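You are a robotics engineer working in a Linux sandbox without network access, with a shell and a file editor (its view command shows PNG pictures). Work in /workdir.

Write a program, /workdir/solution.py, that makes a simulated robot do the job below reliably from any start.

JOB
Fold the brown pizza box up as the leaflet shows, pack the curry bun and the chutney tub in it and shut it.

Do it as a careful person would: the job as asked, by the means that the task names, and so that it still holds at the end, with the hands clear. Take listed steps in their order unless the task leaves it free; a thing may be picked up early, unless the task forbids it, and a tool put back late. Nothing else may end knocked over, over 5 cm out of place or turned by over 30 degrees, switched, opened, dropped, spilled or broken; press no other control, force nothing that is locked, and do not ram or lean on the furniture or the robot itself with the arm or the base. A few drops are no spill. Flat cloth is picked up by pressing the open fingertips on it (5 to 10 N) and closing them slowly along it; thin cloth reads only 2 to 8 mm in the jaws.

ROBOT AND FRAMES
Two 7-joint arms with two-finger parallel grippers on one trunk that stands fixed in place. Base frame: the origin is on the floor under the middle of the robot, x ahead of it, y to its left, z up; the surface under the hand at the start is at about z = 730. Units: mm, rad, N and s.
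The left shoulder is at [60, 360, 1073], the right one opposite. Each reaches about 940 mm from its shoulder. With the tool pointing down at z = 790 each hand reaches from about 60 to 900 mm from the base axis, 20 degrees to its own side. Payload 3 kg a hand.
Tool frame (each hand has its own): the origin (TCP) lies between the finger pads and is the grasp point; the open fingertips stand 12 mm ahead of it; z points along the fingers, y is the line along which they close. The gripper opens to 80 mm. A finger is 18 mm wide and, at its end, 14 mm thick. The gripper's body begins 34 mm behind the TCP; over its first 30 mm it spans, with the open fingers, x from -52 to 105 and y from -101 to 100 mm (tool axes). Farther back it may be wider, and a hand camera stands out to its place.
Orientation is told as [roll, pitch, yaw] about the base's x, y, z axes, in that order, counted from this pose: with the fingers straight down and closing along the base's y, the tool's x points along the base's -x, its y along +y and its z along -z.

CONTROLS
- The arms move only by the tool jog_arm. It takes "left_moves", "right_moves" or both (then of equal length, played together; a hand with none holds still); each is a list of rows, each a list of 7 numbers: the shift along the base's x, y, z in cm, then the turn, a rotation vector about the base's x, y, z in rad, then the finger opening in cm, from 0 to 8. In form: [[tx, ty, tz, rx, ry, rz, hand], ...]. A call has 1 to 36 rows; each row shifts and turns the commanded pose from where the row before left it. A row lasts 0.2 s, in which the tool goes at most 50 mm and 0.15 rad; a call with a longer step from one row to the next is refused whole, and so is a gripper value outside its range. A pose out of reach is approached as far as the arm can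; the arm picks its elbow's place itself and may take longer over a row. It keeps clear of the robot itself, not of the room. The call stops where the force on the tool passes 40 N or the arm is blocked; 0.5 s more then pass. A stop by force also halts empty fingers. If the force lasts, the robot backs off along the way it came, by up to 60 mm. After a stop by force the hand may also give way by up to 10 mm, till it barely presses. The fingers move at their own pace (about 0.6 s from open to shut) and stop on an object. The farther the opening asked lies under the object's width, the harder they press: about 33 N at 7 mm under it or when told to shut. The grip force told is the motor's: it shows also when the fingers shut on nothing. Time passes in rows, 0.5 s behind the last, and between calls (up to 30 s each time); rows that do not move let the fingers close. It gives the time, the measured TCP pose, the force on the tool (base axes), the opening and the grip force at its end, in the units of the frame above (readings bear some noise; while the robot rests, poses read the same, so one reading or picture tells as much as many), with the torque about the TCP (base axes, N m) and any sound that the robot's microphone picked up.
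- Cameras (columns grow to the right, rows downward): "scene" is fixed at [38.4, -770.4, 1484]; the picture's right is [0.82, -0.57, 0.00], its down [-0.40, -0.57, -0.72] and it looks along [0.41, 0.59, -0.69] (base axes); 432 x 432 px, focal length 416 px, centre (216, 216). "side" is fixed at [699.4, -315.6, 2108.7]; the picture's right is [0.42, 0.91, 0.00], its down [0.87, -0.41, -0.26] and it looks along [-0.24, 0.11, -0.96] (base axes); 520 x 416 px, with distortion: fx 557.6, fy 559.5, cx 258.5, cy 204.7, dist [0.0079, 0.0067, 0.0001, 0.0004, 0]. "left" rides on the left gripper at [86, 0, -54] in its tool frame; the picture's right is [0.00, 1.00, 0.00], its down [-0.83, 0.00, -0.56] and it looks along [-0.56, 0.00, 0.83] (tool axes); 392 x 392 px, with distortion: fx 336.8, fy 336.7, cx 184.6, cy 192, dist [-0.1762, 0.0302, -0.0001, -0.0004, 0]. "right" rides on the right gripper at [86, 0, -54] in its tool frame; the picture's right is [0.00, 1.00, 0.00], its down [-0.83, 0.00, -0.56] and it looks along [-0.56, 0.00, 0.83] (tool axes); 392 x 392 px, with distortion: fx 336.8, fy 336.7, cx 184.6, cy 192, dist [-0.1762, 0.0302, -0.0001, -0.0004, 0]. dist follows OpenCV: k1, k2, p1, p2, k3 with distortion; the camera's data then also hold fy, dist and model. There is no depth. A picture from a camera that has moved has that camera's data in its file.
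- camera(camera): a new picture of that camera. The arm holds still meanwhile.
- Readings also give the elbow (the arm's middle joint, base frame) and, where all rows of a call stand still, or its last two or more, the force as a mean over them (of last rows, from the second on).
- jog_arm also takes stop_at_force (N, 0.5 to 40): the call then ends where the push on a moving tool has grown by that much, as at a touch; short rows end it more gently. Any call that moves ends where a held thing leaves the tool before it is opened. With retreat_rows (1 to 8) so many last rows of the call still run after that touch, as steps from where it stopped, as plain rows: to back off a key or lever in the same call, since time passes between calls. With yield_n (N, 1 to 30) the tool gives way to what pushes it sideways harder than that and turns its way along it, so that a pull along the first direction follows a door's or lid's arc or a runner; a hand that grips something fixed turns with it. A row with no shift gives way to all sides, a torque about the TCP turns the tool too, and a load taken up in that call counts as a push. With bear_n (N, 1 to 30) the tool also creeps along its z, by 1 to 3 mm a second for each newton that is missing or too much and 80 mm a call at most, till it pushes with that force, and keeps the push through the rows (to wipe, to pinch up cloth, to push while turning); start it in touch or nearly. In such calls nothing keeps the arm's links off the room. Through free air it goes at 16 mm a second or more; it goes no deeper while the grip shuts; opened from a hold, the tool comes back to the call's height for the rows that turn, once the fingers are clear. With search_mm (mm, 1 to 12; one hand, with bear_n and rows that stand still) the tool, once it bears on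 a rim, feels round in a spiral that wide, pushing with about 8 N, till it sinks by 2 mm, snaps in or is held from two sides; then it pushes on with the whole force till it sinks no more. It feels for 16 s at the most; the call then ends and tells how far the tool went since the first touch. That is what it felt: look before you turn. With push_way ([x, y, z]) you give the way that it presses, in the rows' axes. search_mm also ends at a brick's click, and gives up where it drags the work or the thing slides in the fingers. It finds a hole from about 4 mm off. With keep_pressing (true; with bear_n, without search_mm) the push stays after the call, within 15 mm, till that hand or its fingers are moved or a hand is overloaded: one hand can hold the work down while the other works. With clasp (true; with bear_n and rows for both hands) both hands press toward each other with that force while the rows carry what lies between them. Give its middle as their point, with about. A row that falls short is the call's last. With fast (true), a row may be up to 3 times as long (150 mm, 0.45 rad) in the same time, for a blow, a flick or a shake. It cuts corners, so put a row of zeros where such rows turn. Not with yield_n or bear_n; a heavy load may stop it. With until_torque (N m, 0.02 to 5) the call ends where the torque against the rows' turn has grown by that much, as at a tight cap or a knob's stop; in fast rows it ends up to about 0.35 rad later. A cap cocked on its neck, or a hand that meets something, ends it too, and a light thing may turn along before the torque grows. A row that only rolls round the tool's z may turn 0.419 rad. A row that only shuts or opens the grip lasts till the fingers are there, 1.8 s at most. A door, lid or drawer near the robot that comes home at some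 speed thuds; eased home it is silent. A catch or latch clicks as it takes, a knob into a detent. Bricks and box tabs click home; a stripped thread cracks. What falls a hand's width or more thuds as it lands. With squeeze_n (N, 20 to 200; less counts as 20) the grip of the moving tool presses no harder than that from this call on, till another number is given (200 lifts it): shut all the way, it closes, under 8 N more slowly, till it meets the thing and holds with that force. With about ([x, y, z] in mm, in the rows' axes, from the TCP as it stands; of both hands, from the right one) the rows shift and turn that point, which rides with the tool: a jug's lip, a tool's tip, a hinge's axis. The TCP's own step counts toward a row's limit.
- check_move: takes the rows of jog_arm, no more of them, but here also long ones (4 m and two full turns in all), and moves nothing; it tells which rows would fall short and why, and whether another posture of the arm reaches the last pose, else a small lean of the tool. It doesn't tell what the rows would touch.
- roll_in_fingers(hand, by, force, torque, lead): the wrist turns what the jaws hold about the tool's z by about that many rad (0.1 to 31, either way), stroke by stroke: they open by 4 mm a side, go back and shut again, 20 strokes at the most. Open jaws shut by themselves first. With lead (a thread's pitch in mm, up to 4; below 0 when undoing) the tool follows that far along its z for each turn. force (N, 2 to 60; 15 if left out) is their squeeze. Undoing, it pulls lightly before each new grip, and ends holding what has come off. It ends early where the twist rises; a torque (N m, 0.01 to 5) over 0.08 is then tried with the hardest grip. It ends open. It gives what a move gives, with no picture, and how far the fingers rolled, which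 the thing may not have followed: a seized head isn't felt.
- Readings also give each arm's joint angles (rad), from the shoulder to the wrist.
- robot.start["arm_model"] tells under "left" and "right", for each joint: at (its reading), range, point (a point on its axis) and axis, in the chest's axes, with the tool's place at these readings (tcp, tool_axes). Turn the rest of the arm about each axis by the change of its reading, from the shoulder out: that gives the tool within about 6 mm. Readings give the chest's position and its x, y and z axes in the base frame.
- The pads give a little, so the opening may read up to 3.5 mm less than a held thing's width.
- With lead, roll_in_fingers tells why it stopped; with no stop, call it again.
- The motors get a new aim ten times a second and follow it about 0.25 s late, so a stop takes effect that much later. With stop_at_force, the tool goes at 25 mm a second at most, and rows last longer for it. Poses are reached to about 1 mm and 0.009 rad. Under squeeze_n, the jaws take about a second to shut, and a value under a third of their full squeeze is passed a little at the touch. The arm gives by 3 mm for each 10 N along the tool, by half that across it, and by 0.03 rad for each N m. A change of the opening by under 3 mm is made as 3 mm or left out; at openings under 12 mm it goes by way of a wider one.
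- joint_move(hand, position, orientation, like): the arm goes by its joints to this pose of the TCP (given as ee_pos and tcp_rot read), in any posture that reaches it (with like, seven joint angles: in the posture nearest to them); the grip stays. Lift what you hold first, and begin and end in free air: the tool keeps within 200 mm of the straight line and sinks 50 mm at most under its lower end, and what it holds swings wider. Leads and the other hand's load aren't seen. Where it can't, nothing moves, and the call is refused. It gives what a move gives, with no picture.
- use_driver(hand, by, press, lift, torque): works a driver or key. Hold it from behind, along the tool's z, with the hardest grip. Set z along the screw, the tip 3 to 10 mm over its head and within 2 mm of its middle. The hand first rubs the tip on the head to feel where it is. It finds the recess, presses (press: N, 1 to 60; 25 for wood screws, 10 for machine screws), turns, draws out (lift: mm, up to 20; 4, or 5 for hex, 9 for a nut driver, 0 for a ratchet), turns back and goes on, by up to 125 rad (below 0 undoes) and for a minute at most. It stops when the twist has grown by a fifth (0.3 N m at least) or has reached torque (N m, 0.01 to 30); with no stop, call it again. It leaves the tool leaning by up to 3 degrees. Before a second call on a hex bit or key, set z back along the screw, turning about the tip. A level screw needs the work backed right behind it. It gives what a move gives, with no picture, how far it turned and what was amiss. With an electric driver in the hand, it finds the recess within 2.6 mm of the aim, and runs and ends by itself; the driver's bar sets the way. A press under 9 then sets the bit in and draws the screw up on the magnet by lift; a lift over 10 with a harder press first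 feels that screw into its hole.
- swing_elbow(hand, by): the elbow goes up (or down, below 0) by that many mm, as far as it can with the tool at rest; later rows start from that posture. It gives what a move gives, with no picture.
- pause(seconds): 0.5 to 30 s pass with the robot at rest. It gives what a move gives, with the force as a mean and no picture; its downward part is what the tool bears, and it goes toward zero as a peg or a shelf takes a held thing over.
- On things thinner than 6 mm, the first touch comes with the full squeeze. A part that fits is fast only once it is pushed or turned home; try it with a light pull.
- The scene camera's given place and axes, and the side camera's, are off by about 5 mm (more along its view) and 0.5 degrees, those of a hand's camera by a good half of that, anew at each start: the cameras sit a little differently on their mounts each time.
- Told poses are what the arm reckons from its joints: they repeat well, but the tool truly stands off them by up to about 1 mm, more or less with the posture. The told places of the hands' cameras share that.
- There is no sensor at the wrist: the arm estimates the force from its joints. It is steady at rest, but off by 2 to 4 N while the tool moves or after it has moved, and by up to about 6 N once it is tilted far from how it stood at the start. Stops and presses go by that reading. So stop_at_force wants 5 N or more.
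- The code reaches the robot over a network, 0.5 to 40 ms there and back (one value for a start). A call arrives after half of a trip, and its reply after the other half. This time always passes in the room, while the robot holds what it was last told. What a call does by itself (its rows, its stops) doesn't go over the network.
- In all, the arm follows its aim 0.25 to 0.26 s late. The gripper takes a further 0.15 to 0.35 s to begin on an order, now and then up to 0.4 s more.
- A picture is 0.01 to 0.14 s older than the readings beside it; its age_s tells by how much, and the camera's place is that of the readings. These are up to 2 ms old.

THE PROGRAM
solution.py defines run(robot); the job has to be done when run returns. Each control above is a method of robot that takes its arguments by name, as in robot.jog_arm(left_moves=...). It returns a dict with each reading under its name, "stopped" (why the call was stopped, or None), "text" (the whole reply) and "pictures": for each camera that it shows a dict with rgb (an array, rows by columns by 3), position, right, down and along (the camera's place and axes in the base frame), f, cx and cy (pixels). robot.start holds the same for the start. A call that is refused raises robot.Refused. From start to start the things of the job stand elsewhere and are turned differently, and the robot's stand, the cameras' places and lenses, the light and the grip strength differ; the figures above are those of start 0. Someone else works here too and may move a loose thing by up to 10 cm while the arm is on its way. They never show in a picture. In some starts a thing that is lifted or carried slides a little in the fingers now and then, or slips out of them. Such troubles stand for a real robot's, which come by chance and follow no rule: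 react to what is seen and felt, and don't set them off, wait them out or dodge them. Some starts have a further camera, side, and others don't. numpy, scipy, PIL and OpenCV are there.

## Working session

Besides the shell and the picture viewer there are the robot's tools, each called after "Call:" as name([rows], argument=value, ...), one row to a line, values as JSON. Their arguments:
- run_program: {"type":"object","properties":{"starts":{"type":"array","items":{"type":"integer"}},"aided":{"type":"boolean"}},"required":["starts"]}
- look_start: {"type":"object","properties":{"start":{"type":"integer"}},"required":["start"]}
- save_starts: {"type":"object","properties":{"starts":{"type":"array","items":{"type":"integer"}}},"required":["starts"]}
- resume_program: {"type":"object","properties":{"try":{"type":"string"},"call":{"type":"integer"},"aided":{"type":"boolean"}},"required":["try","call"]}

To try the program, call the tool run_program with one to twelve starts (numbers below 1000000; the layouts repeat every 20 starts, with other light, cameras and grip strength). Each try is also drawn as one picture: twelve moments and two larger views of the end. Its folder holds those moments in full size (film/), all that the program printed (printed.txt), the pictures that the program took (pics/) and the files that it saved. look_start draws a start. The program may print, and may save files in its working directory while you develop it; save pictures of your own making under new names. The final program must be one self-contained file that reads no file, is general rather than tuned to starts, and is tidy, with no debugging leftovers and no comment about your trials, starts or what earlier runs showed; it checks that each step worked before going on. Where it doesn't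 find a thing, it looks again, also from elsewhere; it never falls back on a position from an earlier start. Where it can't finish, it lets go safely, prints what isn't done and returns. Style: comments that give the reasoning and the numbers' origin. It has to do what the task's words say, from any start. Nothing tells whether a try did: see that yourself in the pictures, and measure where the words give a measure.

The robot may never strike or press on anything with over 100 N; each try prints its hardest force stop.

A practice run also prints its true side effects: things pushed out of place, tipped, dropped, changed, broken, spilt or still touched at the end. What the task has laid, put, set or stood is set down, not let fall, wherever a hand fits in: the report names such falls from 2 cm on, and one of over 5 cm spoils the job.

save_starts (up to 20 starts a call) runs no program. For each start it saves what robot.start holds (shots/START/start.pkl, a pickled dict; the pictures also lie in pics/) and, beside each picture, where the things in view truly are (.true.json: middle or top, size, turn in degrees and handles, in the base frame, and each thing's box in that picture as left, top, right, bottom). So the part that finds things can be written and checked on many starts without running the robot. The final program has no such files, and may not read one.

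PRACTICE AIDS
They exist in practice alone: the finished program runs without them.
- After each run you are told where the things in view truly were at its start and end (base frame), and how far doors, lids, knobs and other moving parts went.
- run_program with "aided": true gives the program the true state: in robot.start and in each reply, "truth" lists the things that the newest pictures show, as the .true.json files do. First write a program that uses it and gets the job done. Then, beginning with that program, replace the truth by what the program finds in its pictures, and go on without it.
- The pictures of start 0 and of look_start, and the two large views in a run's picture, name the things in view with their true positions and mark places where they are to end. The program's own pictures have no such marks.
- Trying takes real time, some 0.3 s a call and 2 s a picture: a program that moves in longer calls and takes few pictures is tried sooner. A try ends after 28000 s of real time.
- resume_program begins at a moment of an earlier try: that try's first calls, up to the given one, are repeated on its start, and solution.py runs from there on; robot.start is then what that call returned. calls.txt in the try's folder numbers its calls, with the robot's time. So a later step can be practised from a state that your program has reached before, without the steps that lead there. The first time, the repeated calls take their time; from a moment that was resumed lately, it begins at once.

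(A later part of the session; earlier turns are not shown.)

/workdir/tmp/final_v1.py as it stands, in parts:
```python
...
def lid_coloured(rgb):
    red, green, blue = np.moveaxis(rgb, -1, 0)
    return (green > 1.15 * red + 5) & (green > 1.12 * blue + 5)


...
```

```bash
cd /workdir && cat src/a_head.py src/b_box.py; cat dev/devjob.py dev/wrap.py
```

```text
"""Folds the pizza box from its flat blank, packs the curry bun and the chutney tub in it and shuts it.

Seeing: the blank is modelled as hinged panels. Its place and the angle of each crease are fitted to the outline of
the card in the hand cameras' pictures, before a hand comes down on it and after each fold.

Folding: one hand presses the card onto the table while a finger of the other takes a panel up by its cut edge, gets
under it and bends it well past square, since a crease springs back. The tray is made first: sides, ears, front wall,
inner wall. Wings and flap are creased next, because they can only be held against the table while the lid still lies
flat. Then the back wall goes up, the food goes in, and the lid comes down with wings and flap inside the walls.

Each step checks its result. One that fails lets go, looks for the box anew and is tried again.

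Units are mm, N and degrees. The sizes of box and food are measured ones; waypoints follow from them and from the
fingers' size, with a few mm of clearance. Forces stay under the 40 N at which the robot stops a move.
"""
import contextlib
import math

import cv2
import numpy as np
from scipy.optimize import least_squares
from scipy.spatial.transform import Rotation

TABLE_Z = 730.0        # told by the task
TIP_AHEAD = 12.0       # the fingertips stand this far ahead of the TCP
OPEN = 80.0            # widest opening of the jaws
NARROW = 14.0          # fingers that are shut tight jar the arm when they are pushed sideways
FINGER_THICK = 14.0    # along the closing line
FINGER_WIDE = 18.0     # across it
LEFT, RIGHT = 'left', 'right'
OTHER = {LEFT: RIGHT, RIGHT: LEFT}


class Failed(Exception):
    """A step did not come off."""


class Lost(Failed):
    """A move was stopped for a lost load. Any light touch of both fingers that ends is told so."""


def check(condition, trouble):
    if not condition:
        raise Failed(trouble)


def cos_sin(degrees):
    return math.cos(math.radians(degrees)), math.sin(math.radians(degrees))


def turn_x(degrees):
    c, s = cos_sin(degrees)
    return np.array([[1, 0, 0], [0, c, -s], [0, s, c]])


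def turn_y(degrees):
    c, s = cos_sin(degrees)
    return np.array([[c, 0, s], [0, 1, 0], [-s, 0, c]])


def turn_z(degrees):
    c, s = cos_sin(degrees)
    return np.array([[c, -s, 0], [s, c, 0], [0, 0, 1]])


def vec(*numbers):
    return np.array(numbers, float)


def unit(vectors):
    return vectors / np.linalg.norm(vectors, axis=-1, keepdims=True)


# Tool axes with the fingers straight down. Turned by a quarter, with its camera toward its own
# shoulder's side, a hand takes only 52 mm of room toward the other one, and its jaws close along u.
DOWN = np.diag([-1.0, 1.0, -1.0])
ACROSS = {LEFT: turn_z(-90) @ DOWN, RIGHT: turn_z(90) @ DOWN}


def leaning(hand, degrees):
    """The hand across, with its wrist tipped away from the other arm."""
    return turn_x(degrees if hand == RIGHT else -degrees) @ ACROSS[hand]


# --------------------------------------------------------------------------------------- the box
# Box frame: the origin is on the table under the middle of the base, v points to the front wall,
# u to the side that is farther from the robot, w up. Sizes are measured on the flat blank.

CARD = 3.0                      # thickness; the creases turn about the middle of it
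BASE_U, BASE_V = 86.4, 91.6     # creases round the base
SIDE_V, SIDE_DEEP = 88.0, 43.4  # half length and depth of a side; the ears hang on its ends
TOP_V, FRONT_EDGE_V = 134.7, 183.0      # crease of the wall top; free edge of the inner wall
LID_V, FLAP_V = -134.6, -307.5  # creases at the two ends of the lid
WING_U, WING_DEEP = 81.8, 35.2
SHOULDER_V, SHOULDER_DEEP, SHOULDER_SLANT = -161.0, 30.8, 0.55      # where a finger meets a wing's slanted edge
FLAP_DEEP = 34.7
WALL_TOP = 46.6                 # height of the folded front wall
FAR, NEAR = 1, -1               # sign of u
FRONT, BACK = 1, -1             # sign of v
# Angles of the tray's creases with the inner wall locked.
LOCKED = {'front wall': 90, 'wall top': 82, 'inner wall': 98, ('side', FAR): 88, ('side', NEAR): 88,
          ('ear', FAR, FRONT): 90, ('ear', NEAR, FRONT): 90}
# The same if locking fails: the inner wall has sprung out again; it was never bent over; the front wall lies low.
UNLOCKED = [dict(zip(LOCKED, angles)) for angles in (
    (46, 47, 54, 72, 72, 73, 73), (46, 14, 0, 68, 68, 65, 65), (18, 14, 0, 68, 68, 55, 55))]


class Panel:
    """A flat convex piece of the blank. Its first two corners lie on the crease to its parent."""

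    def __init__(self, parent, corners):
        self.parent = parent
        corners = np.array(corners, float)
        edges = np.roll(corners, -1, axis=0) - corners
        normals = unit(edges) @ [[0, -1], [1, 0]]
        normals *= np.sign((corners[0] - corners.mean(axis=0)) @ normals[0])
        self.corners, self.normals, self.limits = corners, normals, (corners * normals).sum(axis=1)
        self.pivot = vec(*corners[0], CARD / 2)
        self.axis = np.cross([*-normals[0], 0], [0, 0, 1])
        spots = [(corner + edge * part, normal)     # one each 3 mm round the rim
                 for corner, edge, normal, length in zip(corners, edges, normals, np.linalg.norm(edges, axis=1))
                 for part in np.arange(2.5, length - 2, 3) / length]
        self.rim, self.outward = (np.array(column) for column in zip(*spots))


def _panels():
    """The blank's pieces by name, each after its parent."""
    def strip(u0, v0, u1, v1):
        return [(-u0, v0), (u0, v0), (u1, v1), (-u1, v1)]

    panels = {'base': Panel(None, strip(BASE_U, -BASE_V, BASE_U, BASE_V)),
              'front wall': Panel('base', strip(87.8, BASE_V, 87.8, TOP_V)),
              'wall top': Panel('front wall', strip(85.5, TOP_V, 85.5, 141.6)),
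              'inner wall': Panel('wall top', strip(84.3, 141.6, 81.4, FRONT_EDGE_V)),
              'back wall': Panel('base', strip(87.8, -BASE_V, 87.8, LID_V)),
              'lid': Panel('back wall', strip(82.4, LID_V, 82.4, FLAP_V)),
              'flap': Panel('lid', strip(77.2, FLAP_V, 65.2, FLAP_V - FLAP_DEEP))}
    side, wing = BASE_U + SIDE_DEEP, WING_U + WING_DEEP
    for sign in (FAR, NEAR):
        def mirrored(*corners):
            return [(sign * u, v) for u, v in corners]

        panels['side', sign] = Panel('base', mirrored(
            (BASE_U, -SIDE_V), (BASE_U, SIDE_V), (side, SIDE_V), (side, -SIDE_V)))
        panels['tab', sign] = Panel('inner wall', mirrored(
            (32, FRONT_EDGE_V), (64, FRONT_EDGE_V), (63, 185.9), (33, 185.9)))
        panels['wing', sign] = Panel('lid', mirrored(
            (WING_U, -301.6), (WING_U, -139.8), (94.5, -144.9), (105, -156), (wing, -178), (wing, -287.2)))
        for end, tip in ((FRONT, 144.7), (BACK, 138.6)):
            panels['ear', sign, end] = Panel(('side', sign), mirrored(
                (89.3, end * SIDE_V), (127.8, end * SIDE_V), (127.8, end * (tip - 20)), (117.8, end * tip),
                (89.3, end * tip)))
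    return panels


PANELS = _panels()


class Box:
    """Where the box lies ('x', 'y', 'yaw') and how far each panel is folded up, in degrees."""

    PLACE = ('x', 'y', 'yaw')

    def __init__(self, values=()):
        self.values = {**dict.fromkeys((*self.PLACE, *PANELS), 0.0), **dict(values)}

    def __getitem__(self, name):
        return self.values[name]

    def but(self, changes):
        return Box({**self.values, **dict(changes)})

    @property
    def place(self):
        return vec(*(self[name] for name in self.PLACE))

    def frames(self):
        """For each panel the turn and shift that take it from the flat blank to the base frame."""
        frames = {'base': (turn_z(self['yaw']), vec(self['x'], self['y'], TABLE_Z))}
        for name, panel in PANELS.items():
            if panel.parent:
                turn, shift = frames[panel.parent]
                fold = cv2.Rodrigues(panel.axis * math.radians(self[name]))[0]
                frames[name] = turn @ fold, shift + turn @ (panel.pivot - fold @ panel.pivot)
        return frames

    def faces(self, eye):
        """For each panel: its frame, the eye in that frame and the height of the face seen from there."""
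        for name, (turn, shift) in self.frames().items():
            own_eye = turn.T @ (eye - shift)
            yield name, turn, shift, own_eye, CARD * (own_eye[2] > CARD / 2)

    def covers(self, eye, rays):
        """Which of the rays meet a face of the card."""
        hit = np.zeros(len(rays), bool)
        for name, turn, _, own_eye, height in self.faces(eye):
            own_rays = rays @ turn
            reach = (height - own_eye[2]) / (own_rays[:, 2] + 1e-12)
            spots = own_eye[:2] + reach[:, None] * own_rays[:, :2]
            hit |= (reach > 0) & (spots @ PANELS[name].normals.T <= PANELS[name].limits).all(axis=1)
        return hit


_TN = {'left side':('side',1),'right side':('side',-1),'left front ear':('ear',1,1),'right front ear':('ear',-1,1),'left back ear':('ear',1,-1),'right back ear':('ear',-1,-1),'front wall':'front wall','wall top':'wall top','inner wall':'inner wall','back wall':'back wall','lid':'lid','left lid wing':('wing',1),'right lid wing':('wing',-1),'lid flap':'flap'}
_SN = {v: _SHORT[k] for k, v in _TN.items()}
_fit_box = fit_box
def fit_box(*a, **k):
    r = _fit_box(*a, **k); DevJob.share = r[1]; return r
class DevJob(Job):
    def true_box(s):
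        T = s.robot.truth; b = T.get('brown pizza box')
        if b: return Box({'x': b['centre'][0], 'y': b['centre'][1], 'yaw': (b['yaw'] + 360) % 360 - 180., **{v: float(T['brown pizza box ' + k]['now']) for k, v in _TN.items() if 'brown pizza box ' + k in T}})
    def fit(s, box, pictures, changed=None):
        changed = changed or {}; t0 = _time.process_time(); err = None
        s.robot.fits.append({'n': s.robot.n, 'count': len(pictures), 'box': dict(box.values), 'changed': changed, 'cams': {h: (c.gains, c.offset.copy()) for h, c in s.cameras.items()}})
        try: Job.fit(s, box, pictures, changed)
        except Failed as e: err = e
        s.report(changed, t0)
        if TRUST and s.true_box():
            T = s.true_box(); s.believe(T.but({k: 0.0 for k in PANELS if abs(T[k]) < 2.5 and not box[k]}))
        elif err: raise err
    def report(s, changed=(), t0=None):
        T = s.true_box(); out = '    fit %.2f' % DevJob.share + (' %.1fs' % (_time.process_time() - t0) if t0 else '')
        if T:
            d = s.box.place - T.place; out += ' err(%.1f %.1f %.1f)' % (*(turn_z(-T['yaw'])[:2, :2] @ d[:2]), d[2])
            out += ''.join(' %s %.0f/%.0f' % (_SN[k], s.box[k], T[k]) for k in _SN if k in changed or abs(s.box[k] - T[k]) > 6)
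        else: out += ' at(%.1f %.1f %.1f)' % tuple(s.box.place) + ''.join(' %s %.0f' % (_SN[k], s.box[k]) for k in changed)
        log(out)
    def survey(s):
        Job.survey(s); s.report(); log('    spot', s.free_spot((170, 220), 9999), s.free_spot((152, 137), 775), 'edge', s.room[1], {t.name: p for t, p in s.last_seen.items()}, [c.offset * [1, 1, 1, 57, 57, 57] for c in s.cameras.values()])
    def attempt(s, name, step):
        if s.skip:
            s.skip = name != STATE['name']; return True
        if s.stop: return False
        log('==', name, 't=%.0f' % s.hands.reading['time'], 'elbows', [np.array(s.hands.reading[h + '_elbow']).round() for h in (LEFT, RIGHT)])
        def logged():
            try: step()
            except Exception as e: log('!!', name, repr(e)[:300]); raise
        ok = Job.attempt(s, name, logged)
        st = {'name': name, 'n': s.robot.n, 'box': s.box.values, 'held': s.held, 'seen': {t.name: p for t, p in s.last_seen.items()}, 'cams': {h: c.__dict__ for h, c in s.cameras.items()},
              'hands': {k: v for k, v in s.hands.__dict__.items() if k not in ('robot', 'reading')}, 'reading': {k: v for k, v in s.hands.reading.items() if k not in ('pictures', 'truth', 'arm_model')}, 'spy': s.robot.seen,
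              'extra': {k: v for k, v in s.__dict__.items() if k not in ('robot', 'hands', 'cameras', 'box', 'held', 'last_seen', 'skip', 'stop')}}
        _pickle.dump(st, open('state_%s.pkl' % name.replace(' ', '_'), 'wb'))
        s.stop = bool(UNTIL and UNTIL in name)
        return ok
def run(robot):
    global STATE
    if robot.start['time'] < 1: STATE = None
    spy = Spy(robot); job = DevJob(spy); spy.hands = job.hands; job.skip = bool(STATE); job.stop = False; spy.fits = []
    if TRIES: job.TRIES = TRIES
    if STATE:
        spy.n = STATE['n']; spy.seen = STATE['spy']; job.box = Box(STATE['box']); job.held = STATE['held']; job.last_seen = {t: STATE['seen'][t.name] for t in (BUN, TUB)}
        job.hands.__dict__.update(STATE["hands"]); job.hands.reading = STATE['reading']; job.__dict__.update(STATE['extra'])
        for h, c in STATE['cams'].items(): job.cameras[h].__dict__.update(c)
    try: job.work()
    except Exception: log(_tb.format_exc()); raise
    finally:
        spy.dump(); _pickle.dump(spy.fits, open('fits.pkl', 'wb'))


# ---- development harness (never part of the final program)
import pickle as _pickle, base64 as _b64, traceback as _tb, time as _time
np.set_printoptions(precision=1, suppress=True, linewidth=200)
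_LOG = open('log.txt', 'w', buffering=1)
def log(*a): print(*a, file=_LOG)
_SHORT = {'left side':'Ls','right side':'Rs','left front ear':'Lfe','right front ear':'Rfe','left back ear':'Lbe','right back ear':'Rbe','front wall':'fw','wall top':'wt','inner wall':'iw','back wall':'bw','lid':'lid','left lid wing':'Lw','right lid wing':'Rw','lid flap':'fl'}
class Spy:
    """Passes calls on, and logs each with the truth if there is any."""
    def __init__(s, robot, n=0):
        s._r = robot; s.start = robot.start; s.Refused = robot.Refused; s.n = n; s.seen = {}; s.hands = None; s.shots = []; s.truth = {}; s.t0 = _time.time(); s.low = -540
    def __getattr__(s, name):
        def call(**kw):
            import sys
            s.n += 1
            f = sys._getframe(1); who = []
            while f:
                n = f.f_code.co_name
                if not n.startswith(('_', '<')) and n not in ('go', 'fly', 'shift', 'jaws', 'fly_together', 'run', 'call'): who.append(n)
                f = f.f_back
            try: r = getattr(s._r, name)(**kw)
            except Exception as e:
                log(f'[{s.n}] {name} REFUSED {e}'); raise
            s.note(name, kw, r, who[0] if who else '')
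            return r
        return call
    def note(s, name, kw, r, who):
        out = f'[{s.n}] {who}'
        H = s.hands
        if name == 'camera':
            s.shots.append({'n': s.n, 'cam': kw['camera'], 'pic': r['pictures'][kw['camera']], 'truth': r.get('truth'), 'reading': {k: v for k, v in H.reading.items() if k not in ('pictures', 'truth', 'text', 'arm_model')}})
            out += ' cam ' + kw['camera']
        elif H is not None and 'left_ee_pos' in r:
            old = H.reading; H.reading = r
            for h in (LEFT, RIGHT):
                if h + '_moves' in kw or kw.get('hand') == h or np.linalg.norm(H.force(h)) > 9:
                    out += ' %s(%.1f %.1f %.1f) F(%.0f %.0f %.0f)' % (h[0].upper(), *H.tip(h), *H.force(h))
                    if r[h + '_grip_force'] > 0.8 and r[h + '_opening'] > 1: out += ' g%.1f/%.1fN' % (r[h + '_opening'], r[h + '_grip_force'])
            H.reading = old
        if 'right_elbow' in r and r['right_elbow'][1] < s.low - 15: s.low = r['right_elbow'][1]; out += ' ELBOW %.0f' % s.low
        if r.get('truth'): s.truth.update({t['name']: t for t in r['truth']})
        for k, v in _SHORT.items():
            t = s.truth.get('brown pizza box ' + k)
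            if t and abs(t['now'] - s.seen.get(v, 0)) > 2.2: s.seen[v] = t['now']; out += f" {v}={t['now']:.0f}"
        for k, v in (('brown pizza box', 'box'), ('curry bun', 'bun'), ('chutney tub', 'tub'), ('serving board', 'board'), ('pizza box leaflet', 'leaf')):
            t = s.truth.get(k)
            if t:
                now = np.array(t['centre'] + [(t['yaw'] + (360 if v == 'box' else 180)) % 360 - 180, t['tilt']])
                if v not in s.seen or np.abs(now - s.seen[v]).max() > 1.5: s.seen[v] = now; out += ' %s<%.0f %.0f %.0f %.0f/%.0f>' % (v, *now)
        if r.get('stopped'): out += ' STOP ' + r['stopped'][:110]
        for k in r:
            if 'out of reach' in k: out += ' SHORT ' + r[k][:110]
        for l in r.get('text', '').split('\n'):
            if l and not l.startswith(('left', 'right', 'chest', 'time', 'stop')) and name != 'camera': out += ' | ' + l[:80]
        log(out)
    def dump(s):
        for d in s.shots: d['pic'] = dict(d['pic']); d['pic']['rgb'] = cv2.imencode('.png', np.asarray(d['pic']['rgb']))[1].tobytes()
        _pickle.dump(s.shots, open('shots.pkl', 'wb'))
        log('real time %.0f s' % (_time.time() - s.t0))
```

```bash
cd /workdir && ls runs/101*/ runs/101*/pics | head -40; cat runs/101*/jaws.txt; sed -n 1,80p src/c_sight.py
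```

```text
runs/101_start109/:
calls.txt
film
film.png
jaws.txt
log.txt
pics
printed.txt
solution.py

runs/101_start109/pics:
439_left.json
439_left.png
441_left.json
441_left.png
443_left.json
443_left.png
445_left.json
445_left.png
448_left.json
448_left.png
450_left.json
450_left.png
452_left.json
452_left.png
454_left.json
454_left.png
start [481.2 -80.7   9.8] [ 0.8 -0.6  5.4] 42.2 18.2 ([481.0, -81.0, 747.0], 0)
open [481.1 -80.6   9.9] [ 0.6 -0.5  2.2] 62.4 0.1 ([481.0, -90.0, 748.0], 0)
lift [481.3 -80.5  22.3] [0.4 0.1 0.5] 62.4 0.0 ([481.0, -91.0, 758.0], 6)
down [481.4 -81.5   9.4] [ 0.6 -0.1  5.4] 62.4 0.0 ([481.0, -90.0, 748.0], 3)
press [481.5 -81.5   9.3] [ 0.5 -0.3  6.7] 62.4 0.2 ([481.0, -90.0, 748.0], 3)
press [481.1 -80.1   3.9] [0.8 0.3 0.8] 62.4 0.1 ([481.0, -90.0, 747.0], 0)
press [481.2 -80.5   3.6] [ 0.9 -0.2  1.5] 62.4 0.0 ([481.0, -90.0, 747.0], 0)
lift [480.7 -80.1  22.7] [0.2 0.  0.4] 62.4 0.1 ([481.0, -88.0, 747.0], 0)


# ---------------------------------------------------------------------------------------- seeing

class Camera:
    """What is learnt about a hand camera: its colour cast and how far it sits off its told place."""

    MOUNT_ERROR = vec(3, 3, 3, 0.005, 0.005, 0.005)     # mm and rad: a good half of 5 mm and 0.5 degrees

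    def __init__(self):
        self.gains = None
        self.offset = np.zeros(6)

    def balance(self, rgb):
        """The table is grey and fills most of the first picture: make it so."""
        rgb = np.asarray(rgb, np.float32)
        if self.gains is None:
            top = rgb.max(axis=2)
            pale = rgb[(top > 60) & (top < 240) & (rgb.min(axis=2) > 0.72 * top)]
            self.gains = np.median(pale[:, 1:2] / pale, axis=0)
        return rgb * self.gains


def hand_blocks(opening, own):
    """Blocks in the tool frame (low and high corner) that enclose a hand, with a few mm to spare."""
    blocks = [((-13, opening / 2 - 4, -15), (13, opening / 2 + 19, 16)),
              ((-15, opening / 2 - 4, -45), (15, opening / 2 + 32, -15))]
    blocks += [((x0, -y1, z0), (x1, -y0, z1)) for (x0, y0, z0), (x1, y1, z1) in blocks]
    return blocks if own else blocks + [((-55, -105, -110), (110, 105, -30)), ((-110, -110, -400), (110, 110, -110))]


def card_coloured(rgb):
    """Card has 30 to 40 levels less blue than green (40 % less in the shade) and 20 % less green than red. Table and
    leaflet are paler, even in a shadow that the card tints; the board and the floor are redder."""
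    red, green, blue = np.moveaxis(rgb, -1, 0)
    return (green - blue > np.minimum(0.25 * green + 4, 23)) & (green > 0.66 * red) & (green < 1.05 * red)


class Picture:
    """A hand camera's picture, with the places of both hands at that moment."""

    def __init__(self, camera, data, hands):
        self.camera = camera
        self.rgb = camera.balance(data['rgb'])
        self.yellow = self.rgb[..., 1] - self.rgb[..., 2]       # near zero on the table, in light and shade
        self.told_eye = vec(*data['position'])
        self.told_axes = np.column_stack([data['right'], data['down'], data['along']])
        self.focal, self.centre = vec(data['f'], data['fy']), vec(data['cx'], data['cy']) - 0.5
        self.lens = vec(*data['dist'])
        self.hands = hands      # (TCP, tool axes, blocks) of each

    def view(self):
        """The camera's true place and axes."""
        offset = self.camera.offset
        return self.told_eye + self.told_axes @ offset[:3], self.told_axes @ cv2.Rodrigues(offset[3:])[0]

    def project(self, points):
        """Columns and rows of points; far off the picture for those that are out of view."""
        eye, axes = self.view()
        x, y, z = np.moveaxis((points - eye) @ axes, -1, 0)
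        ahead = np.hypot(x, y) < 1.1 * z
        x, y = x / np.where(ahead, z, np.inf), y / np.where(ahead, z, np.inf)
        k1, k2, p1, p2, k3 = self.lens
        r2 = x * x + y * y
        scale = 1 + r2 * (k1 + r2 * (k2 + r2 * k3))
        bent = np.stack([x * scale + 2 * p1 * x * y + p2 * (r2 + 2 * x * x),
                         y * scale + 2 * p2 * x * y + p1 * (r2 + 2 * y * y)], axis=-1)
        return np.where(ahead[..., None], self.centre + self.focal * bent, -1e3)

    def rays(self, pixels):
        matrix = np.array([[self.focal[0], 0, self.centre[0]], [0, self.focal[1], self.centre[1]], [0, 0, 1]])
        flat = cv2.undistortPoints(np.asarray(pixels, float).reshape(-1, 1, 2), matrix, self.lens)[:, 0]
        return unit(np.column_stack([flat, np.ones(len(flat))]) @ self.view()[1].T)

    def hidden(self, rays):
        """Which of the rays meet a hand."""
        hit = np.zeros(rays.shape[:-1], bool)
        for tcp, tool, blocks in self.hands:
            eye, own_rays = tool.T @ (self.view()[0] - tcp), rays @ tool + 1e-12
            for low, high in blocks:
```

```bash
cd /workdir && cat > tmp/ov.py <<'E'
import sys, numpy as np, cv2, glob
sys.path.insert(0,'/workdir/tmp')
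from final_v1 import *
fs = sorted(glob.glob('runs/101_start109/pics/*.png'))
ims = [cv2.imread(f)[..., ::-1].astype(np.float32) for f in fs]
ms = [lid_coloured(cv2.GaussianBlur(i,(0,0),1)) for i in ims]
for a in range(len(fs)-1):
    A,B=ms[a],ms[a+1]; print(fs[a][-12:], fs[a+1][-12:], A.sum(), B.sum(), round((A&B).sum()/(A|B).sum(),2), np.argwhere(B).mean(0)-np.argwhere(A).mean(0))
cv2.imwrite('tmp/ov.png', np.vstack([np.hstack([cv2.imread(f) for f in fs[i:i+4]]) for i in (0,4)]))
E
python3 tmp/ov.py
```

```text
439_left.png 441_left.png 9969 10481 0.54 [  1.37143806 -32.82619081]
441_left.png 443_left.png 10481 9797 0.7 [-9.30692838 -1.31207047]
443_left.png 445_left.png 9797 10044 0.67 [11.21158821  0.54095739]
445_left.png 448_left.png 10044 10007 0.99 [0.03803799 0.00021762]
448_left.png 450_left.png 10007 8720 0.58 [14.13374639 -3.06729765]
450_left.png 452_left.png 8720 8592 0.97 [0.39348444 1.36810816]
452_left.png 454_left.png 8592 11534 0.16 [-47.7201781  11.6135914]
```

View /workdir/tmp/ov.png

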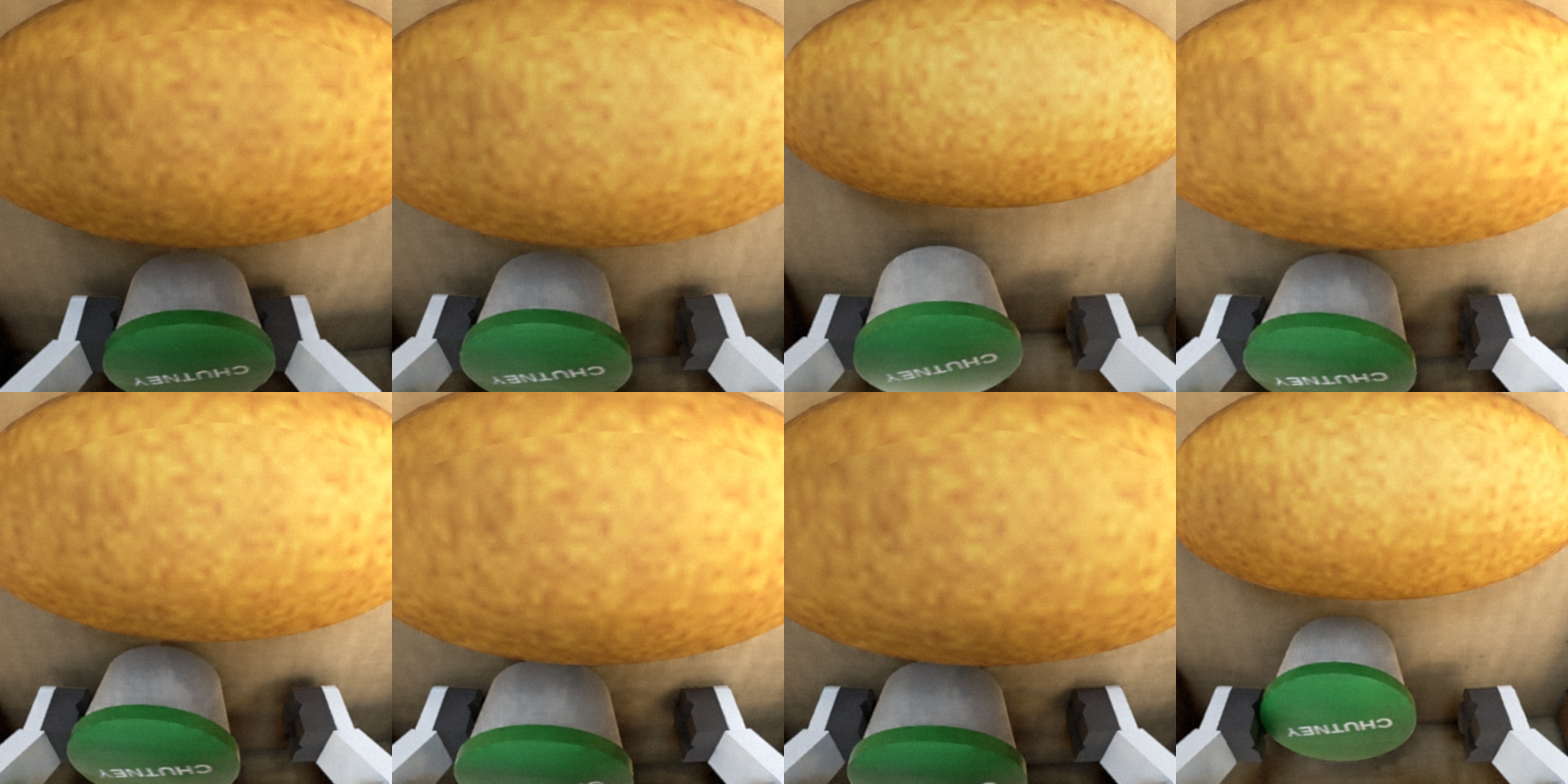

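```bash
cd /workdir && grep -H "fit .* fl [0-9]" runs/0[7-9]*/log.txt | sed -E 's/.*runs\/([0-9]+_start[0-9]+).*fit ([0-9.]+).* fl ([0-9]+(\/[0-9-]+)?).*/\1 \2 \3/' | awk '{printf "%s:%s  ", $1, $3} END {print ""}' | sed 's/_start/s/g' | fold -w 220; grep -l "springs back too far" runs/*/printed.txt | tail -20
```

```text
073s13:8/9  073s13:68/72  074s13:8/9  075s13:7/9  078s11:3/1  078s11:8/0  078s11:12/0  089s26:2/1  089s26:2/1  089s26:2/1  089s26:2/1  089s26:2/1  089s26:2/1  089s26:3/1  089s26:2/1  089s26:2/1  089s26:2/1  089s26:2/1  0
89s26:2/1  089s26:2/1  089s26:2/1  089s26:1/1  089s26:2/1  089s26:2/1  089s26:2/1  089s30:3/1  089s30:2/1  089s30:2/1  089s30:3/1  089s30:2/1  089s30:3/1  089s30:3/1  089s30:2/1  089s30:3/1  089s30:4/1  089s30:2/1  089s3
0:3/1  089s30:2/1  089s30:3/1  089s30:3/1  089s30:3/1  089s30:3/1  089s33:3/1  089s33:2/1  089s33:3/1  089s33:2/1  089s33:2/1  089s33:2/1  089s33:16/1  089s33:2/1  089s33:2/1  089s33:3/1  089s33:2/1  089s33:2/1  089s33:1
5/1  089s33:3/1  089s33:2/1  089s33:3/1  089s33:3/1  089s33:2/1  089s33:2/1  089s35:3/1  089s35:2/1  089s35:2/1  089s35:2/1  089s35:2/1  089s35:3/1  089s35:2/1  089s35:3/1  089s35:3/1  089s35:4/1  089s35:3/1  089s35:4/1 
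 089s35:4/1  089s38:2/1  091s26:14/15  091s26:61/71  092s21:13/14  092s21:55/70  092s21:64/70  092s22:14/14  092s22:68/70  092s22:60/70  092s22:61/70  092s27:14/14  092s27:54/68  092s27:61/68  092s27:58/68  092s27:88/53 
 092s27:88/53  092s27:88/53  092s28:15/14  092s28:53/71  092s28:53/71  092s28:53/71  092s28:58/71  092s28:60/71  092s28:61/71  092s29:14/14  092s29:54/69  092s29:63/69  092s29:62/69  092s34:14/15  092s34:60/70  092s34:61
/70  092s34:59/70  092s37:15/15  092s37:52/70  092s37:52/70  092s37:52/70  092s37:56/70  092s37:56/70  092s37:62/70  092s40:13/15  092s40:54/71  092s40:54/71  092s40:49/71  092s40:54/71  092s40:56/71  092s40:57/71  094s3
2:14/14  094s32:62/69  094s32:61/69  094s32:62/69  094s32:86/69  094s44:14/14  094s44:61/71  094s44:87/55  094s44:86/71  094s44:86/71  094s44:86/71  094s44:86/71  094s45:14/14  094s45:59/70  094s45:60/70  094s45:59/70  0
94s45:87/70  094s47:14/14  094s47:55/69  094s47:55/69  094s47:47/69  094s47:57/69  094s47:58/69  094s47:59/69  094s47:59/69  094s47:86/70  094s47:87/70  094s47:86/70  094s47:86/70  094s47:86/70  094s50:12/14  094s50:54/7
1  094s50:54/71  094s50:55/71  094s50:60/71  094s50:64/71  094s50:63/71  094s50:86/72  094s51:14/15  094s51:53/70  094s51:53/70  094s51:44/70  094s51:50/70  094s51:54/70  094s51:54/70  094s53:15/16  094s53:74/71  094s53:
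86/71  094s53:86/71  094s55:15/14  094s55:55/71  094s55:55/71  094s55:54/71  094s55:61/71  094s55:60/71  094s55:59/71  094s55:87/72  094s55:88/72  094s55:88/72  094s55:88/72  094s55:88/72  094s59:13/14  094s59:55/72  094
s59:55/72  094s59:46/72  094s59:52/72  094s59:57/72  094s59:57/72  094s59:87/72  094s59:86/72  094s78:14/15  094s78:74/71  095s41:13/14  095s41:61/70  095s41:60/70  095s41:55/70  095s42:14/14  095s42:60/68  095s42:61/68 
 095s46:14/14  095s46:57/69  095s46:62/69  095s46:62/69  095s46:62/69  095s46:62/69  095s46:62/69  095s48:14/14  095s48:54/70  095s48:54/70  095s48:48/70  095s48:54/70  095s48:59/70  095s48:60/70  095s56:11/14  095s56:59
/71  095s56:60/70  095s56:59/70  095s56:59/70  095s60:13/14  095s60:67/71  095s60:63/71  095s60:61/71  095s67:15/15  095s67:54/70  095s67:54/70  095s67:46/70  095s67:56/70  095s67:58/70  095s67:59/70  095s98:14/14  095s9
8:61/70  095s98:60/70  095s98:58/70  096s49:14/15  096s49:54/72  096s49:54/72  096s49:45/72  096s49:53/72  096s49:54/72  096s49:59/72  096s52:15/15  096s52:52/71  096s52:52/71  096s52:44/70  096s52:56/70  096s52:62/70  0
96s52:62/70  096s57:13/15  096s57:54/71  096s57:54/71  096s57:53/71  096s57:53/70  096s57:55/70  096s57:56/70  096s61:15/15  096s61:51/71  096s61:51/71  096s61:51/71  096s61:43/71  096s61:51/71  096s61:60/71  096s61:62/7
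1  096s65:15/14  096s65:70/70  096s65:62/70  096s65:61/70  096s65:59/70  096s70:14/13  096s70:60/69  096s70:63/69  096s70:58/69  096s70:61/69  096s71:15/15  096s71:55/72  096s71:55/72  096s71:54/72  096s71:54/72  096s71:
55/72  096s71:54/72  096s74:13/14  096s74:67/69  096s74:63/69  096s79:13/14  096s79:61/70  096s79:62/70  096s79:60/70  096s83:14/14  096s83:55/71  096s83:55/71  096s83:45/71  096s83:51/71  096s83:55/71  096s83:56/71  096
s84:13/14  096s84:58/70  096s84:64/70  096s95:15/14  096s95:55/72  096s95:55/72  096s95:45/72  096s95:54/72  096s95:59/72  096s95:60/72  
runs/071_start13/printed.txt
runs/072_start13/printed.txt
runs/078_start11/printed.txt
runs/100_start103/printed.txt
```

```bash
cd /workdir && sed -n 80,260p src/c_sight.py; python3 - <<'E'
import cv2, numpy as np
d='runs/100_start103/pics/'
ims=[cv2.imread(d+f) for f in ('498_right.png','528_right.png','558_right.png','645_left.png','646_right.png','499_left.png')]
cv2.imwrite('tmp/ov.png', np.vstack([np.hstack(ims[:3]),np.hstack(ims[3:])]))
E
```

```text
            for low, high in blocks:
                a, b = (low - eye) / own_rays, (high - eye) / own_rays
                hit |= np.maximum(np.minimum(a, b).max(axis=-1), 0) < np.maximum(a, b).min(axis=-1)
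        return hit

    def within(self, pixels, margin=1):
        return ((pixels > margin) & (pixels < np.array(self.yellow.shape[::-1]) - 1 - margin)).all(axis=-1)

    def grid(self, step=4):
        """Rays through a grid of pixels that no hand hides, and whether each shows card."""
        rows, columns = np.mgrid[step // 2:self.rgb.shape[0]:step, step // 2:self.rgb.shape[1]:step].reshape(2, -1)
        rays = self.rays(np.column_stack([columns, rows]))
        clear = ~self.hidden(rays)
        return rays[clear], card_coloured(self.rgb[rows, columns])[clear]


def sample(image, pixels):
    return cv2.remap(image, pixels.astype(np.float32), None, cv2.INTER_LINEAR, borderMode=cv2.BORDER_REPLICATE)


class Outline:
    """The points of a box's rim that stand out against the background in one picture, each matched
    with the place nearby where the card's colour really ends."""

    def __init__(self, box, picture, reach):
        self.picture = picture
        eye = picture.view()[0]
        owners, own_points, along, outward = [], [], [], []
        for index, (name, turn, shift, own_eye, height) in enumerate(box.faces(eye)):
            panel = PANELS[name]
            owners.append(np.full(len(panel.rim), index))
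            own_points.append(np.column_stack([panel.rim, np.full(len(panel.rim), height)]))
            outward.append(panel.outward @ turn[:, :2].T)
            along.append(np.cross(outward[-1], turn[:, 2]))
        self.owners, self.own_points, along, outward = map(np.concatenate, (owners, own_points, along, outward))

        points = self.points(box)
        pixels, rays = picture.project(points), unit(points - eye)
        aside = unit(np.cross(rays, along))
        aside *= np.sign((aside * outward).sum(axis=1, keepdims=True))
        pixel, gap = 1 / picture.focal[0], 5 / np.linalg.norm(points - eye, axis=1, keepdims=True)
        keep = picture.within(pixels, 4) & box.covers(eye, rays - 3 * pixel * aside)        # not seen edge on
        for angle in (pixel, gap / 2, gap, 5 * pixel):      # slits under 5 mm show no background
            keep &= ~box.covers(eye, rays + angle * aside)
        keep &= ~picture.hidden(rays)
        self.owners, self.own_points, pixels = self.owners[keep], self.own_points[keep], pixels[keep]
        self.normals = unit((picture.project(points + along)[keep] - pixels) @ [[0, -1], [1, 0]])
        off_card = picture.project(points + aside)[keep] - pixels
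        self.normals *= np.sign((self.normals * off_card).sum(axis=1, keepdims=True))
        self.targets, self.found = self._match(pixels, reach) if keep.any() else (pixels, np.zeros(0, bool))

    def _match(self, pixels, reach):
        """The steepest fall of yellow along each normal, within reach pixels and the nearer the better. It counts
        where it has card behind it and stands out from the grain."""
        steps = np.arange(-reach - 3, reach + 3.1, 0.5)
        profile = sample(self.picture.yellow, pixels[:, None] + steps[:, None] * self.normals[:, None])
        fall = cv2.filter2D(profile, -1, np.array([[1, 2, 2, 1.5, 0, -1.5, -2, -2, -1]]) / 6.5)
        best = 6 + np.argmax(fall[:, 6:-6] * (1 - 0.3 * (steps[6:-6] / reach) ** 2), axis=1)
        before, peak, after = (fall[np.arange(len(best)), best + i] for i in (-1, 0, 1))
        fine = np.clip(0.25 * (after - before) / np.maximum(2 * peak - before - after, 1e-3), -0.5, 0.5)
        targets = pixels + (steps[best] + fine)[:, None] * self.normals
        inside = sample(self.picture.rgb, (targets - 2.5 * self.normals)[:, None])[:, 0]
        return targets, card_coloured(inside) & (peak > 0.3 * (inside[:, 1] - inside[:, 2])) & (peak > 6)

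    def points(self, box):
        turns, shifts = map(np.array, zip(*box.frames().values()))
        return np.einsum('nij,nj->ni', turns[self.owners], self.own_points) + shifts[self.owners]

    def misses(self, box):
        """How many pixels the matched points lie off the rim of this box."""
        return ((self.picture.project(self.points(box)) - self.targets) * self.normals).sum(axis=1)[self.found]


def fit_box(box, pictures, loose, cameras=(), reaches=(16, 8, 4, 3)):
    """Fits the values named in loose (name: how far it may be off) and the given cameras' offsets to the
    pictures, matching edges ever closer by. Returns the box and the share of its rim that then lies on an edge:
    most of it where the fit is right."""
    names = list(loose)
    guess = np.concatenate([[box[name] for name in names], np.zeros(6 * len(cameras))])
    spread = np.concatenate([[loose[name] for name in names], *[Camera.MOUNT_ERROR] * len(cameras)])
    values = np.concatenate([guess[:len(names)], *[camera.offset for camera in cameras]])

    def take(values):
        for camera, offset in zip(cameras, values[len(names):].reshape(-1, 6)):
            camera.offset = offset.copy()
        return box.but(zip(names, values))

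    for reach in reaches:
        outlines = [Outline(take(values), picture, reach) for picture in pictures]

        def errors(values):
            # Neighbouring points err alike, so each counts less than its own 0.3 pixel would suggest.
            trial = take(values)
            misses = np.concatenate([outline.misses(trial) for outline in outlines])
            return np.concatenate([misses / (1 + (4 * misses / reach) ** 2) ** 0.4, (values - guess) / spread])

        values = least_squares(errors, values, x_scale=spread, max_nfev=12).x
    box = take(values)
    on_edge = sum((np.abs(outline.misses(box)) < 2).sum() for outline in outlines)
    return box, on_edge / max(sum(len(outline.found) for outline in outlines), 100)


def agreement(box, grids):
    """Pixels of card that this box would cover, less those of background that it would."""
    return sum((2 * card[box.covers(eye, rays)] - 1).sum() for eye, rays, card in grids)


def sweep(box, pictures, choices):
    """Each choice lists changes to the box. Makes, choice by choice, the one that agrees best with the
    pictures; of equally good ones the smallest."""
    grids = [(picture.view()[0], *picture.grid()) for picture in pictures]
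    for changes in choices:
        box = box.but(max(changes, key=lambda change: agreement(box.but(change), grids)
                          - 0.1 * sum(abs(value - box[name]) for name, value in change.items())))
    return box


class TopView:
    """Several pictures laid out on the table's plane: rows run along x, columns along y."""

    CELL = 2.0
    CORNER = vec(100, -800)
    SHAPE = (400, 700)

    def __init__(self, pictures, height=0.0):
        self.places = self.CORNER + self.CELL * np.moveaxis(np.indices(self.SHAPE), 0, -1)
        points = np.dstack([self.places, np.full(self.SHAPE, TABLE_Z + height)])
        self.rgb, self.contrast = np.zeros((*self.SHAPE, 3), np.float32), np.zeros(self.SHAPE, np.float32)
        nearest = np.full(self.SHAPE, np.inf)
        for picture in pictures:
            rays, pixels = points - picture.view()[0], picture.project(points)
            distance = np.linalg.norm(rays, axis=-1)
            better = picture.within(pixels, 3) & (distance < nearest)
            better[better] = ~picture.hidden(rays[better])
            nearest[better] = distance[better]
            self.rgb[better] = sample(picture.rgb, pixels)[better]
            # Change of brightness across 3 pixels, as a share of it: the same in light and shade.
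            grey = np.log(cv2.GaussianBlur(picture.rgb[..., 1], (0, 0), 1.0) + 25)
            self.contrast[better] = sample(cv2.morphologyEx(grey, cv2.MORPH_GRADIENT, np.ones((3, 3))), pixels)[better]
        self.seen = np.isfinite(nearest)

    def footprint(self, box):
        """Cells under the box."""
        mask = np.zeros(self.SHAPE, np.uint8)
        for name, (turn, shift) in box.frames().items():
            corners = PANELS[name].corners @ turn[:2, :2].T + shift[:2]
            cv2.fillConvexPoly(mask, np.rint((corners - self.CORNER) / self.CELL).astype(np.int32)[:, ::-1], 1)
        return mask

    def find_box(self, box):
        """The place where the box, folded as given, covers most card and has least round it."""
        card = np.where(card_coloured(self.rgb), 1, -1).astype(np.float32) * self.seen
        half = 190      # cells: the blank reaches 350 mm from the middle of its base
        card = cv2.copyMakeBorder(card, half, half, half, half, cv2.BORDER_CONSTANT, value=0)
        x, y = self.CORNER + self.CELL * half

        def best_at(yaw):
            inner = self.footprint(box.but({'x': x, 'y': y, 'yaw': yaw}))[:2 * half + 1, :2 * half + 1]
            pattern = 2.0 * inner - cv2.dilate(inner, np.ones((21, 21)))
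            scores = cv2.matchTemplate(card, pattern.astype(np.float32), cv2.TM_CCORR)
            _, score, _, (column, row) = cv2.minMaxLoc(scores)
            return score, *self.places[row, column], yaw

        rough = max(map(best_at, range(-180, 180, 6)))[3]
        return box.but(zip(Box.PLACE, max(map(best_at, range(rough - 4, rough + 5)))[1:]))

    def table_edge(self):
        """The x from which on the grey table, or card, fills most of the width for 60 mm."""
        grey = self.seen & (self.rgb.min(axis=2) > 0.75 * self.rgb.max(axis=2)) & (self.rgb[..., 1] > 60)
        table = (grey | card_coloured(self.rgb)).sum(axis=1) > 0.6 * self.seen.sum(axis=1)
        deep = np.convolve(table, np.ones(30), 'valid') == 30
        return self.places[np.argmax(deep), 0, 0]

    def clutter(self, box):
        """Places on the table that show a sharp edge other than the box's, or the board's red; shadows do neither.
        The board's rim may overhang the blank."""
        other = (self.contrast > 0.16) & ~cv2.dilate(self.footprint(box), np.ones((9, 9))).astype(bool)
        other |= self.rgb[..., 0] > 1.4 * self.rgb[..., 1] + 4
        other &= self.places[..., 0] > self.table_edge() + 12
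        _, labels, stats, _ = cv2.connectedComponentsWithStats(other.astype(np.uint8))
        return self.places[other & (stats[labels, cv2.CC_STAT_AREA] > 15)]
```

View /workdir/tmp/ov.png

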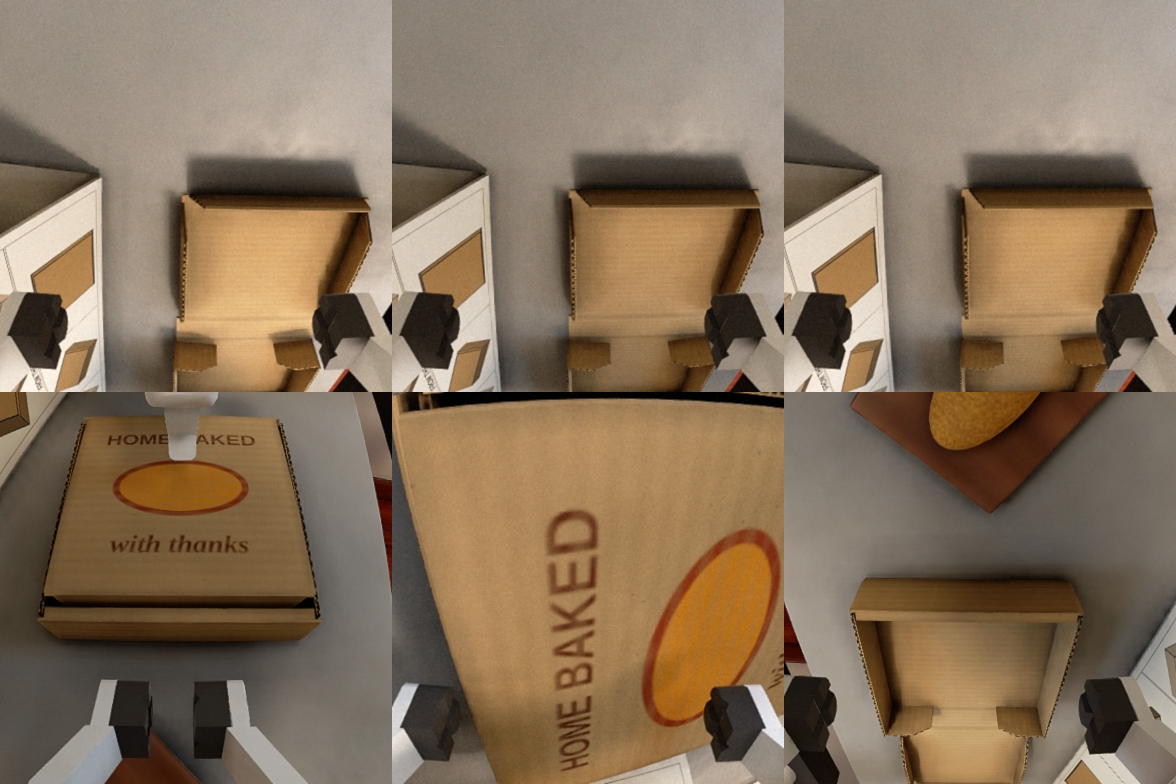

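```bash
cd /workdir && for f in runs/09[4-6]*/log.txt; do echo -n "$(basename $(dirname $f)) "; awk '/== shut/{p=1} p' $f | grep -E "fit " | sed -E 's/err\([^)]*\)//' | cut -c1-110 | tail -1; done; awk '/== shut/{p=1} p' runs/096_start49/log.txt | cut -c1-200
```

```text
094_start32     fit 0.71 0.7s  Lbe 100/90 Rbe 101/90 lid 96/92
094_start36 094_start43 094_start44     fit 0.83 0.6s  Rbe 105/95 fl 86/71
094_start45     fit 0.70 0.6s  Lbe 100/90 Rbe 111/91 lid 93/91
094_start47     fit 0.90 0.4s  Rbe 105/96 fl 86/70
094_start50     fit 0.91 0.7s  Lbe 102/91 Rbe 114/90 lid 92/93
094_start51     fit 0.64 0.8s  Rbe 113/90 lid 97/93
094_start53     fit 0.64 0.9s  Lbe 104/90 lid 91/93
094_start55     fit 0.95 0.7s  Rbe 110/94 bw 62/52 lid 37/49 fl 88/72
094_start59     fit 0.93 0.8s  lid 89/91
094_start78     fit 0.75 0.8s  Lbe 99/90 Rbe 97/90 lid 92/93 Lw 84/90
095_start41     fit 0.61 0.7s  Rbe 98/90 lid 89/92
095_start42     fit 0.80 0.6s  Rbe 104/95 lid 91/92
095_start46     fit 0.84 0.8s  Lbe 103/92 lid 92/90 Rw 90/96
095_start48     fit 0.75 0.8s  Lbe 101/90 Rbe 116/90 lid 88/92
095_start54 095_start56     fit 0.87 0.6s  lid 96/92 Rw 90/96
095_start60     fit 0.82 0.8s  Rbe 114/91 lid 92/92
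095_start63 095_start64 095_start67     fit 0.57 0.7s  Lbe 98/90 Rbe 105/90 lid 95/92
095_start75 095_start98     fit 0.96 0.7s  Lbe 109/91 Rbe 113/90 lid 92/92
096_start49     fit 0.77 0.9s  Rbe 103/90 lid 97/92
096_start52     fit 0.81 0.9s  Rbe 115/91 lid 93/92
096_start57     fit 0.92 0.7s  Rbe 105/91 lid 91/92 Rw 91/98
096_start61     fit 0.57 0.9s  Lbe 102/90 Rbe 110/90 lid 94/93
096_start65     fit 0.76 0.8s  Lbe 102/91 lid 95/92
096_start70     fit 0.64 0.9s  Rbe 102/90 lid 90/92
096_start71     fit 0.60 0.8s  Lbe 101/91 Rbe 108/91 lid 97/92
096_start74     fit 0.74 0.9s  Lbe 97/90 Rbe 112/90 lid 92/93
096_start79     fit 0.91 1.1s  Lbe 102/91 Rbe 114/91 lid 89/92
096_start83     fit 0.69 0.8s  Rbe 99/90 lid 96/92
096_start84     fit 0.92 0.8s  Lbe 102/92 Rbe 116/92 lid 92/91
096_start95     fit 0.84 0.9s  Rbe 104/93 lid 92/92
== shut the box t=713 elbows [array([ 277.,  335., 1316.]), array([  38., -437., 1390.])]
[373] shut L(-0.2 124.3 70.8) F(0 1 3)
[374] shut L(-0.3 96.6 45.2) F(-1 2 3)
[375] shut R(-0.4 -330.4 91.1) F(-1 1 -1)
[376] shut R(0.9 -64.4 89.0) F(-1 0 1) bw=91 lid=46 box<438 -74 731 0/0> bun<411 -82 748 -180/0> tub<478 -79 747 -75/0>
[377] shut R(0.8 -69.3 66.3) F(-1 1 1) lid=58
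[378] shut R(0.5 -57.6 58.5) F(-0 -1 -1) lid=68
[379] shut L(-0.4 121.9 45.2) F(-0 1 4)
[380] tuck_flap L(-0.4 122.5 68.7) F(-1 2 2)
[381] tuck_flap R(0.3 -55.8 51.2) F(0 -1 -0) lid=74 tub<478 -77 747 -75/0>
[382] tuck_flap L(-0.0 83.0 59.7) F(2 4 3) Rbe=95 bw=86 lid=80 fl=98 bun<411 -84 748 -180/0> tub<478 -80 747 -74/0>
[383] tuck_flap L(-0.2 83.6 55.9) F(1 7 4) R(0.0 -55.4 43.3) F(0 -3 2) Lbe=90 Rbe=89 lid=85
[384] tuck_flap L(0.4 123.3 59.0) F(-1 1 3) fl=90 tub<478 -78 747 -74/0>
[385] tuck_flap R(0.4 -52.1 33.1) F(1 -1 2) lid=92 bun<412 -81 748 -180/0>
[386] shut R(-0.4 -56.6 57.1) F(1 0 -2) box<438 -72 731 0/0>
[387] shut L(0.3 148.9 129.3) F(-0 1 2)
[388] picture cam left
[389] picture cam right
    fit 0.77 0.9s err(-0.1 -2.7 0.5) Rbe 103/90 lid 97/92
[390] shut R(-0.1 -110.2 150.4) F(0 0 -1)
real time 1930 s
```

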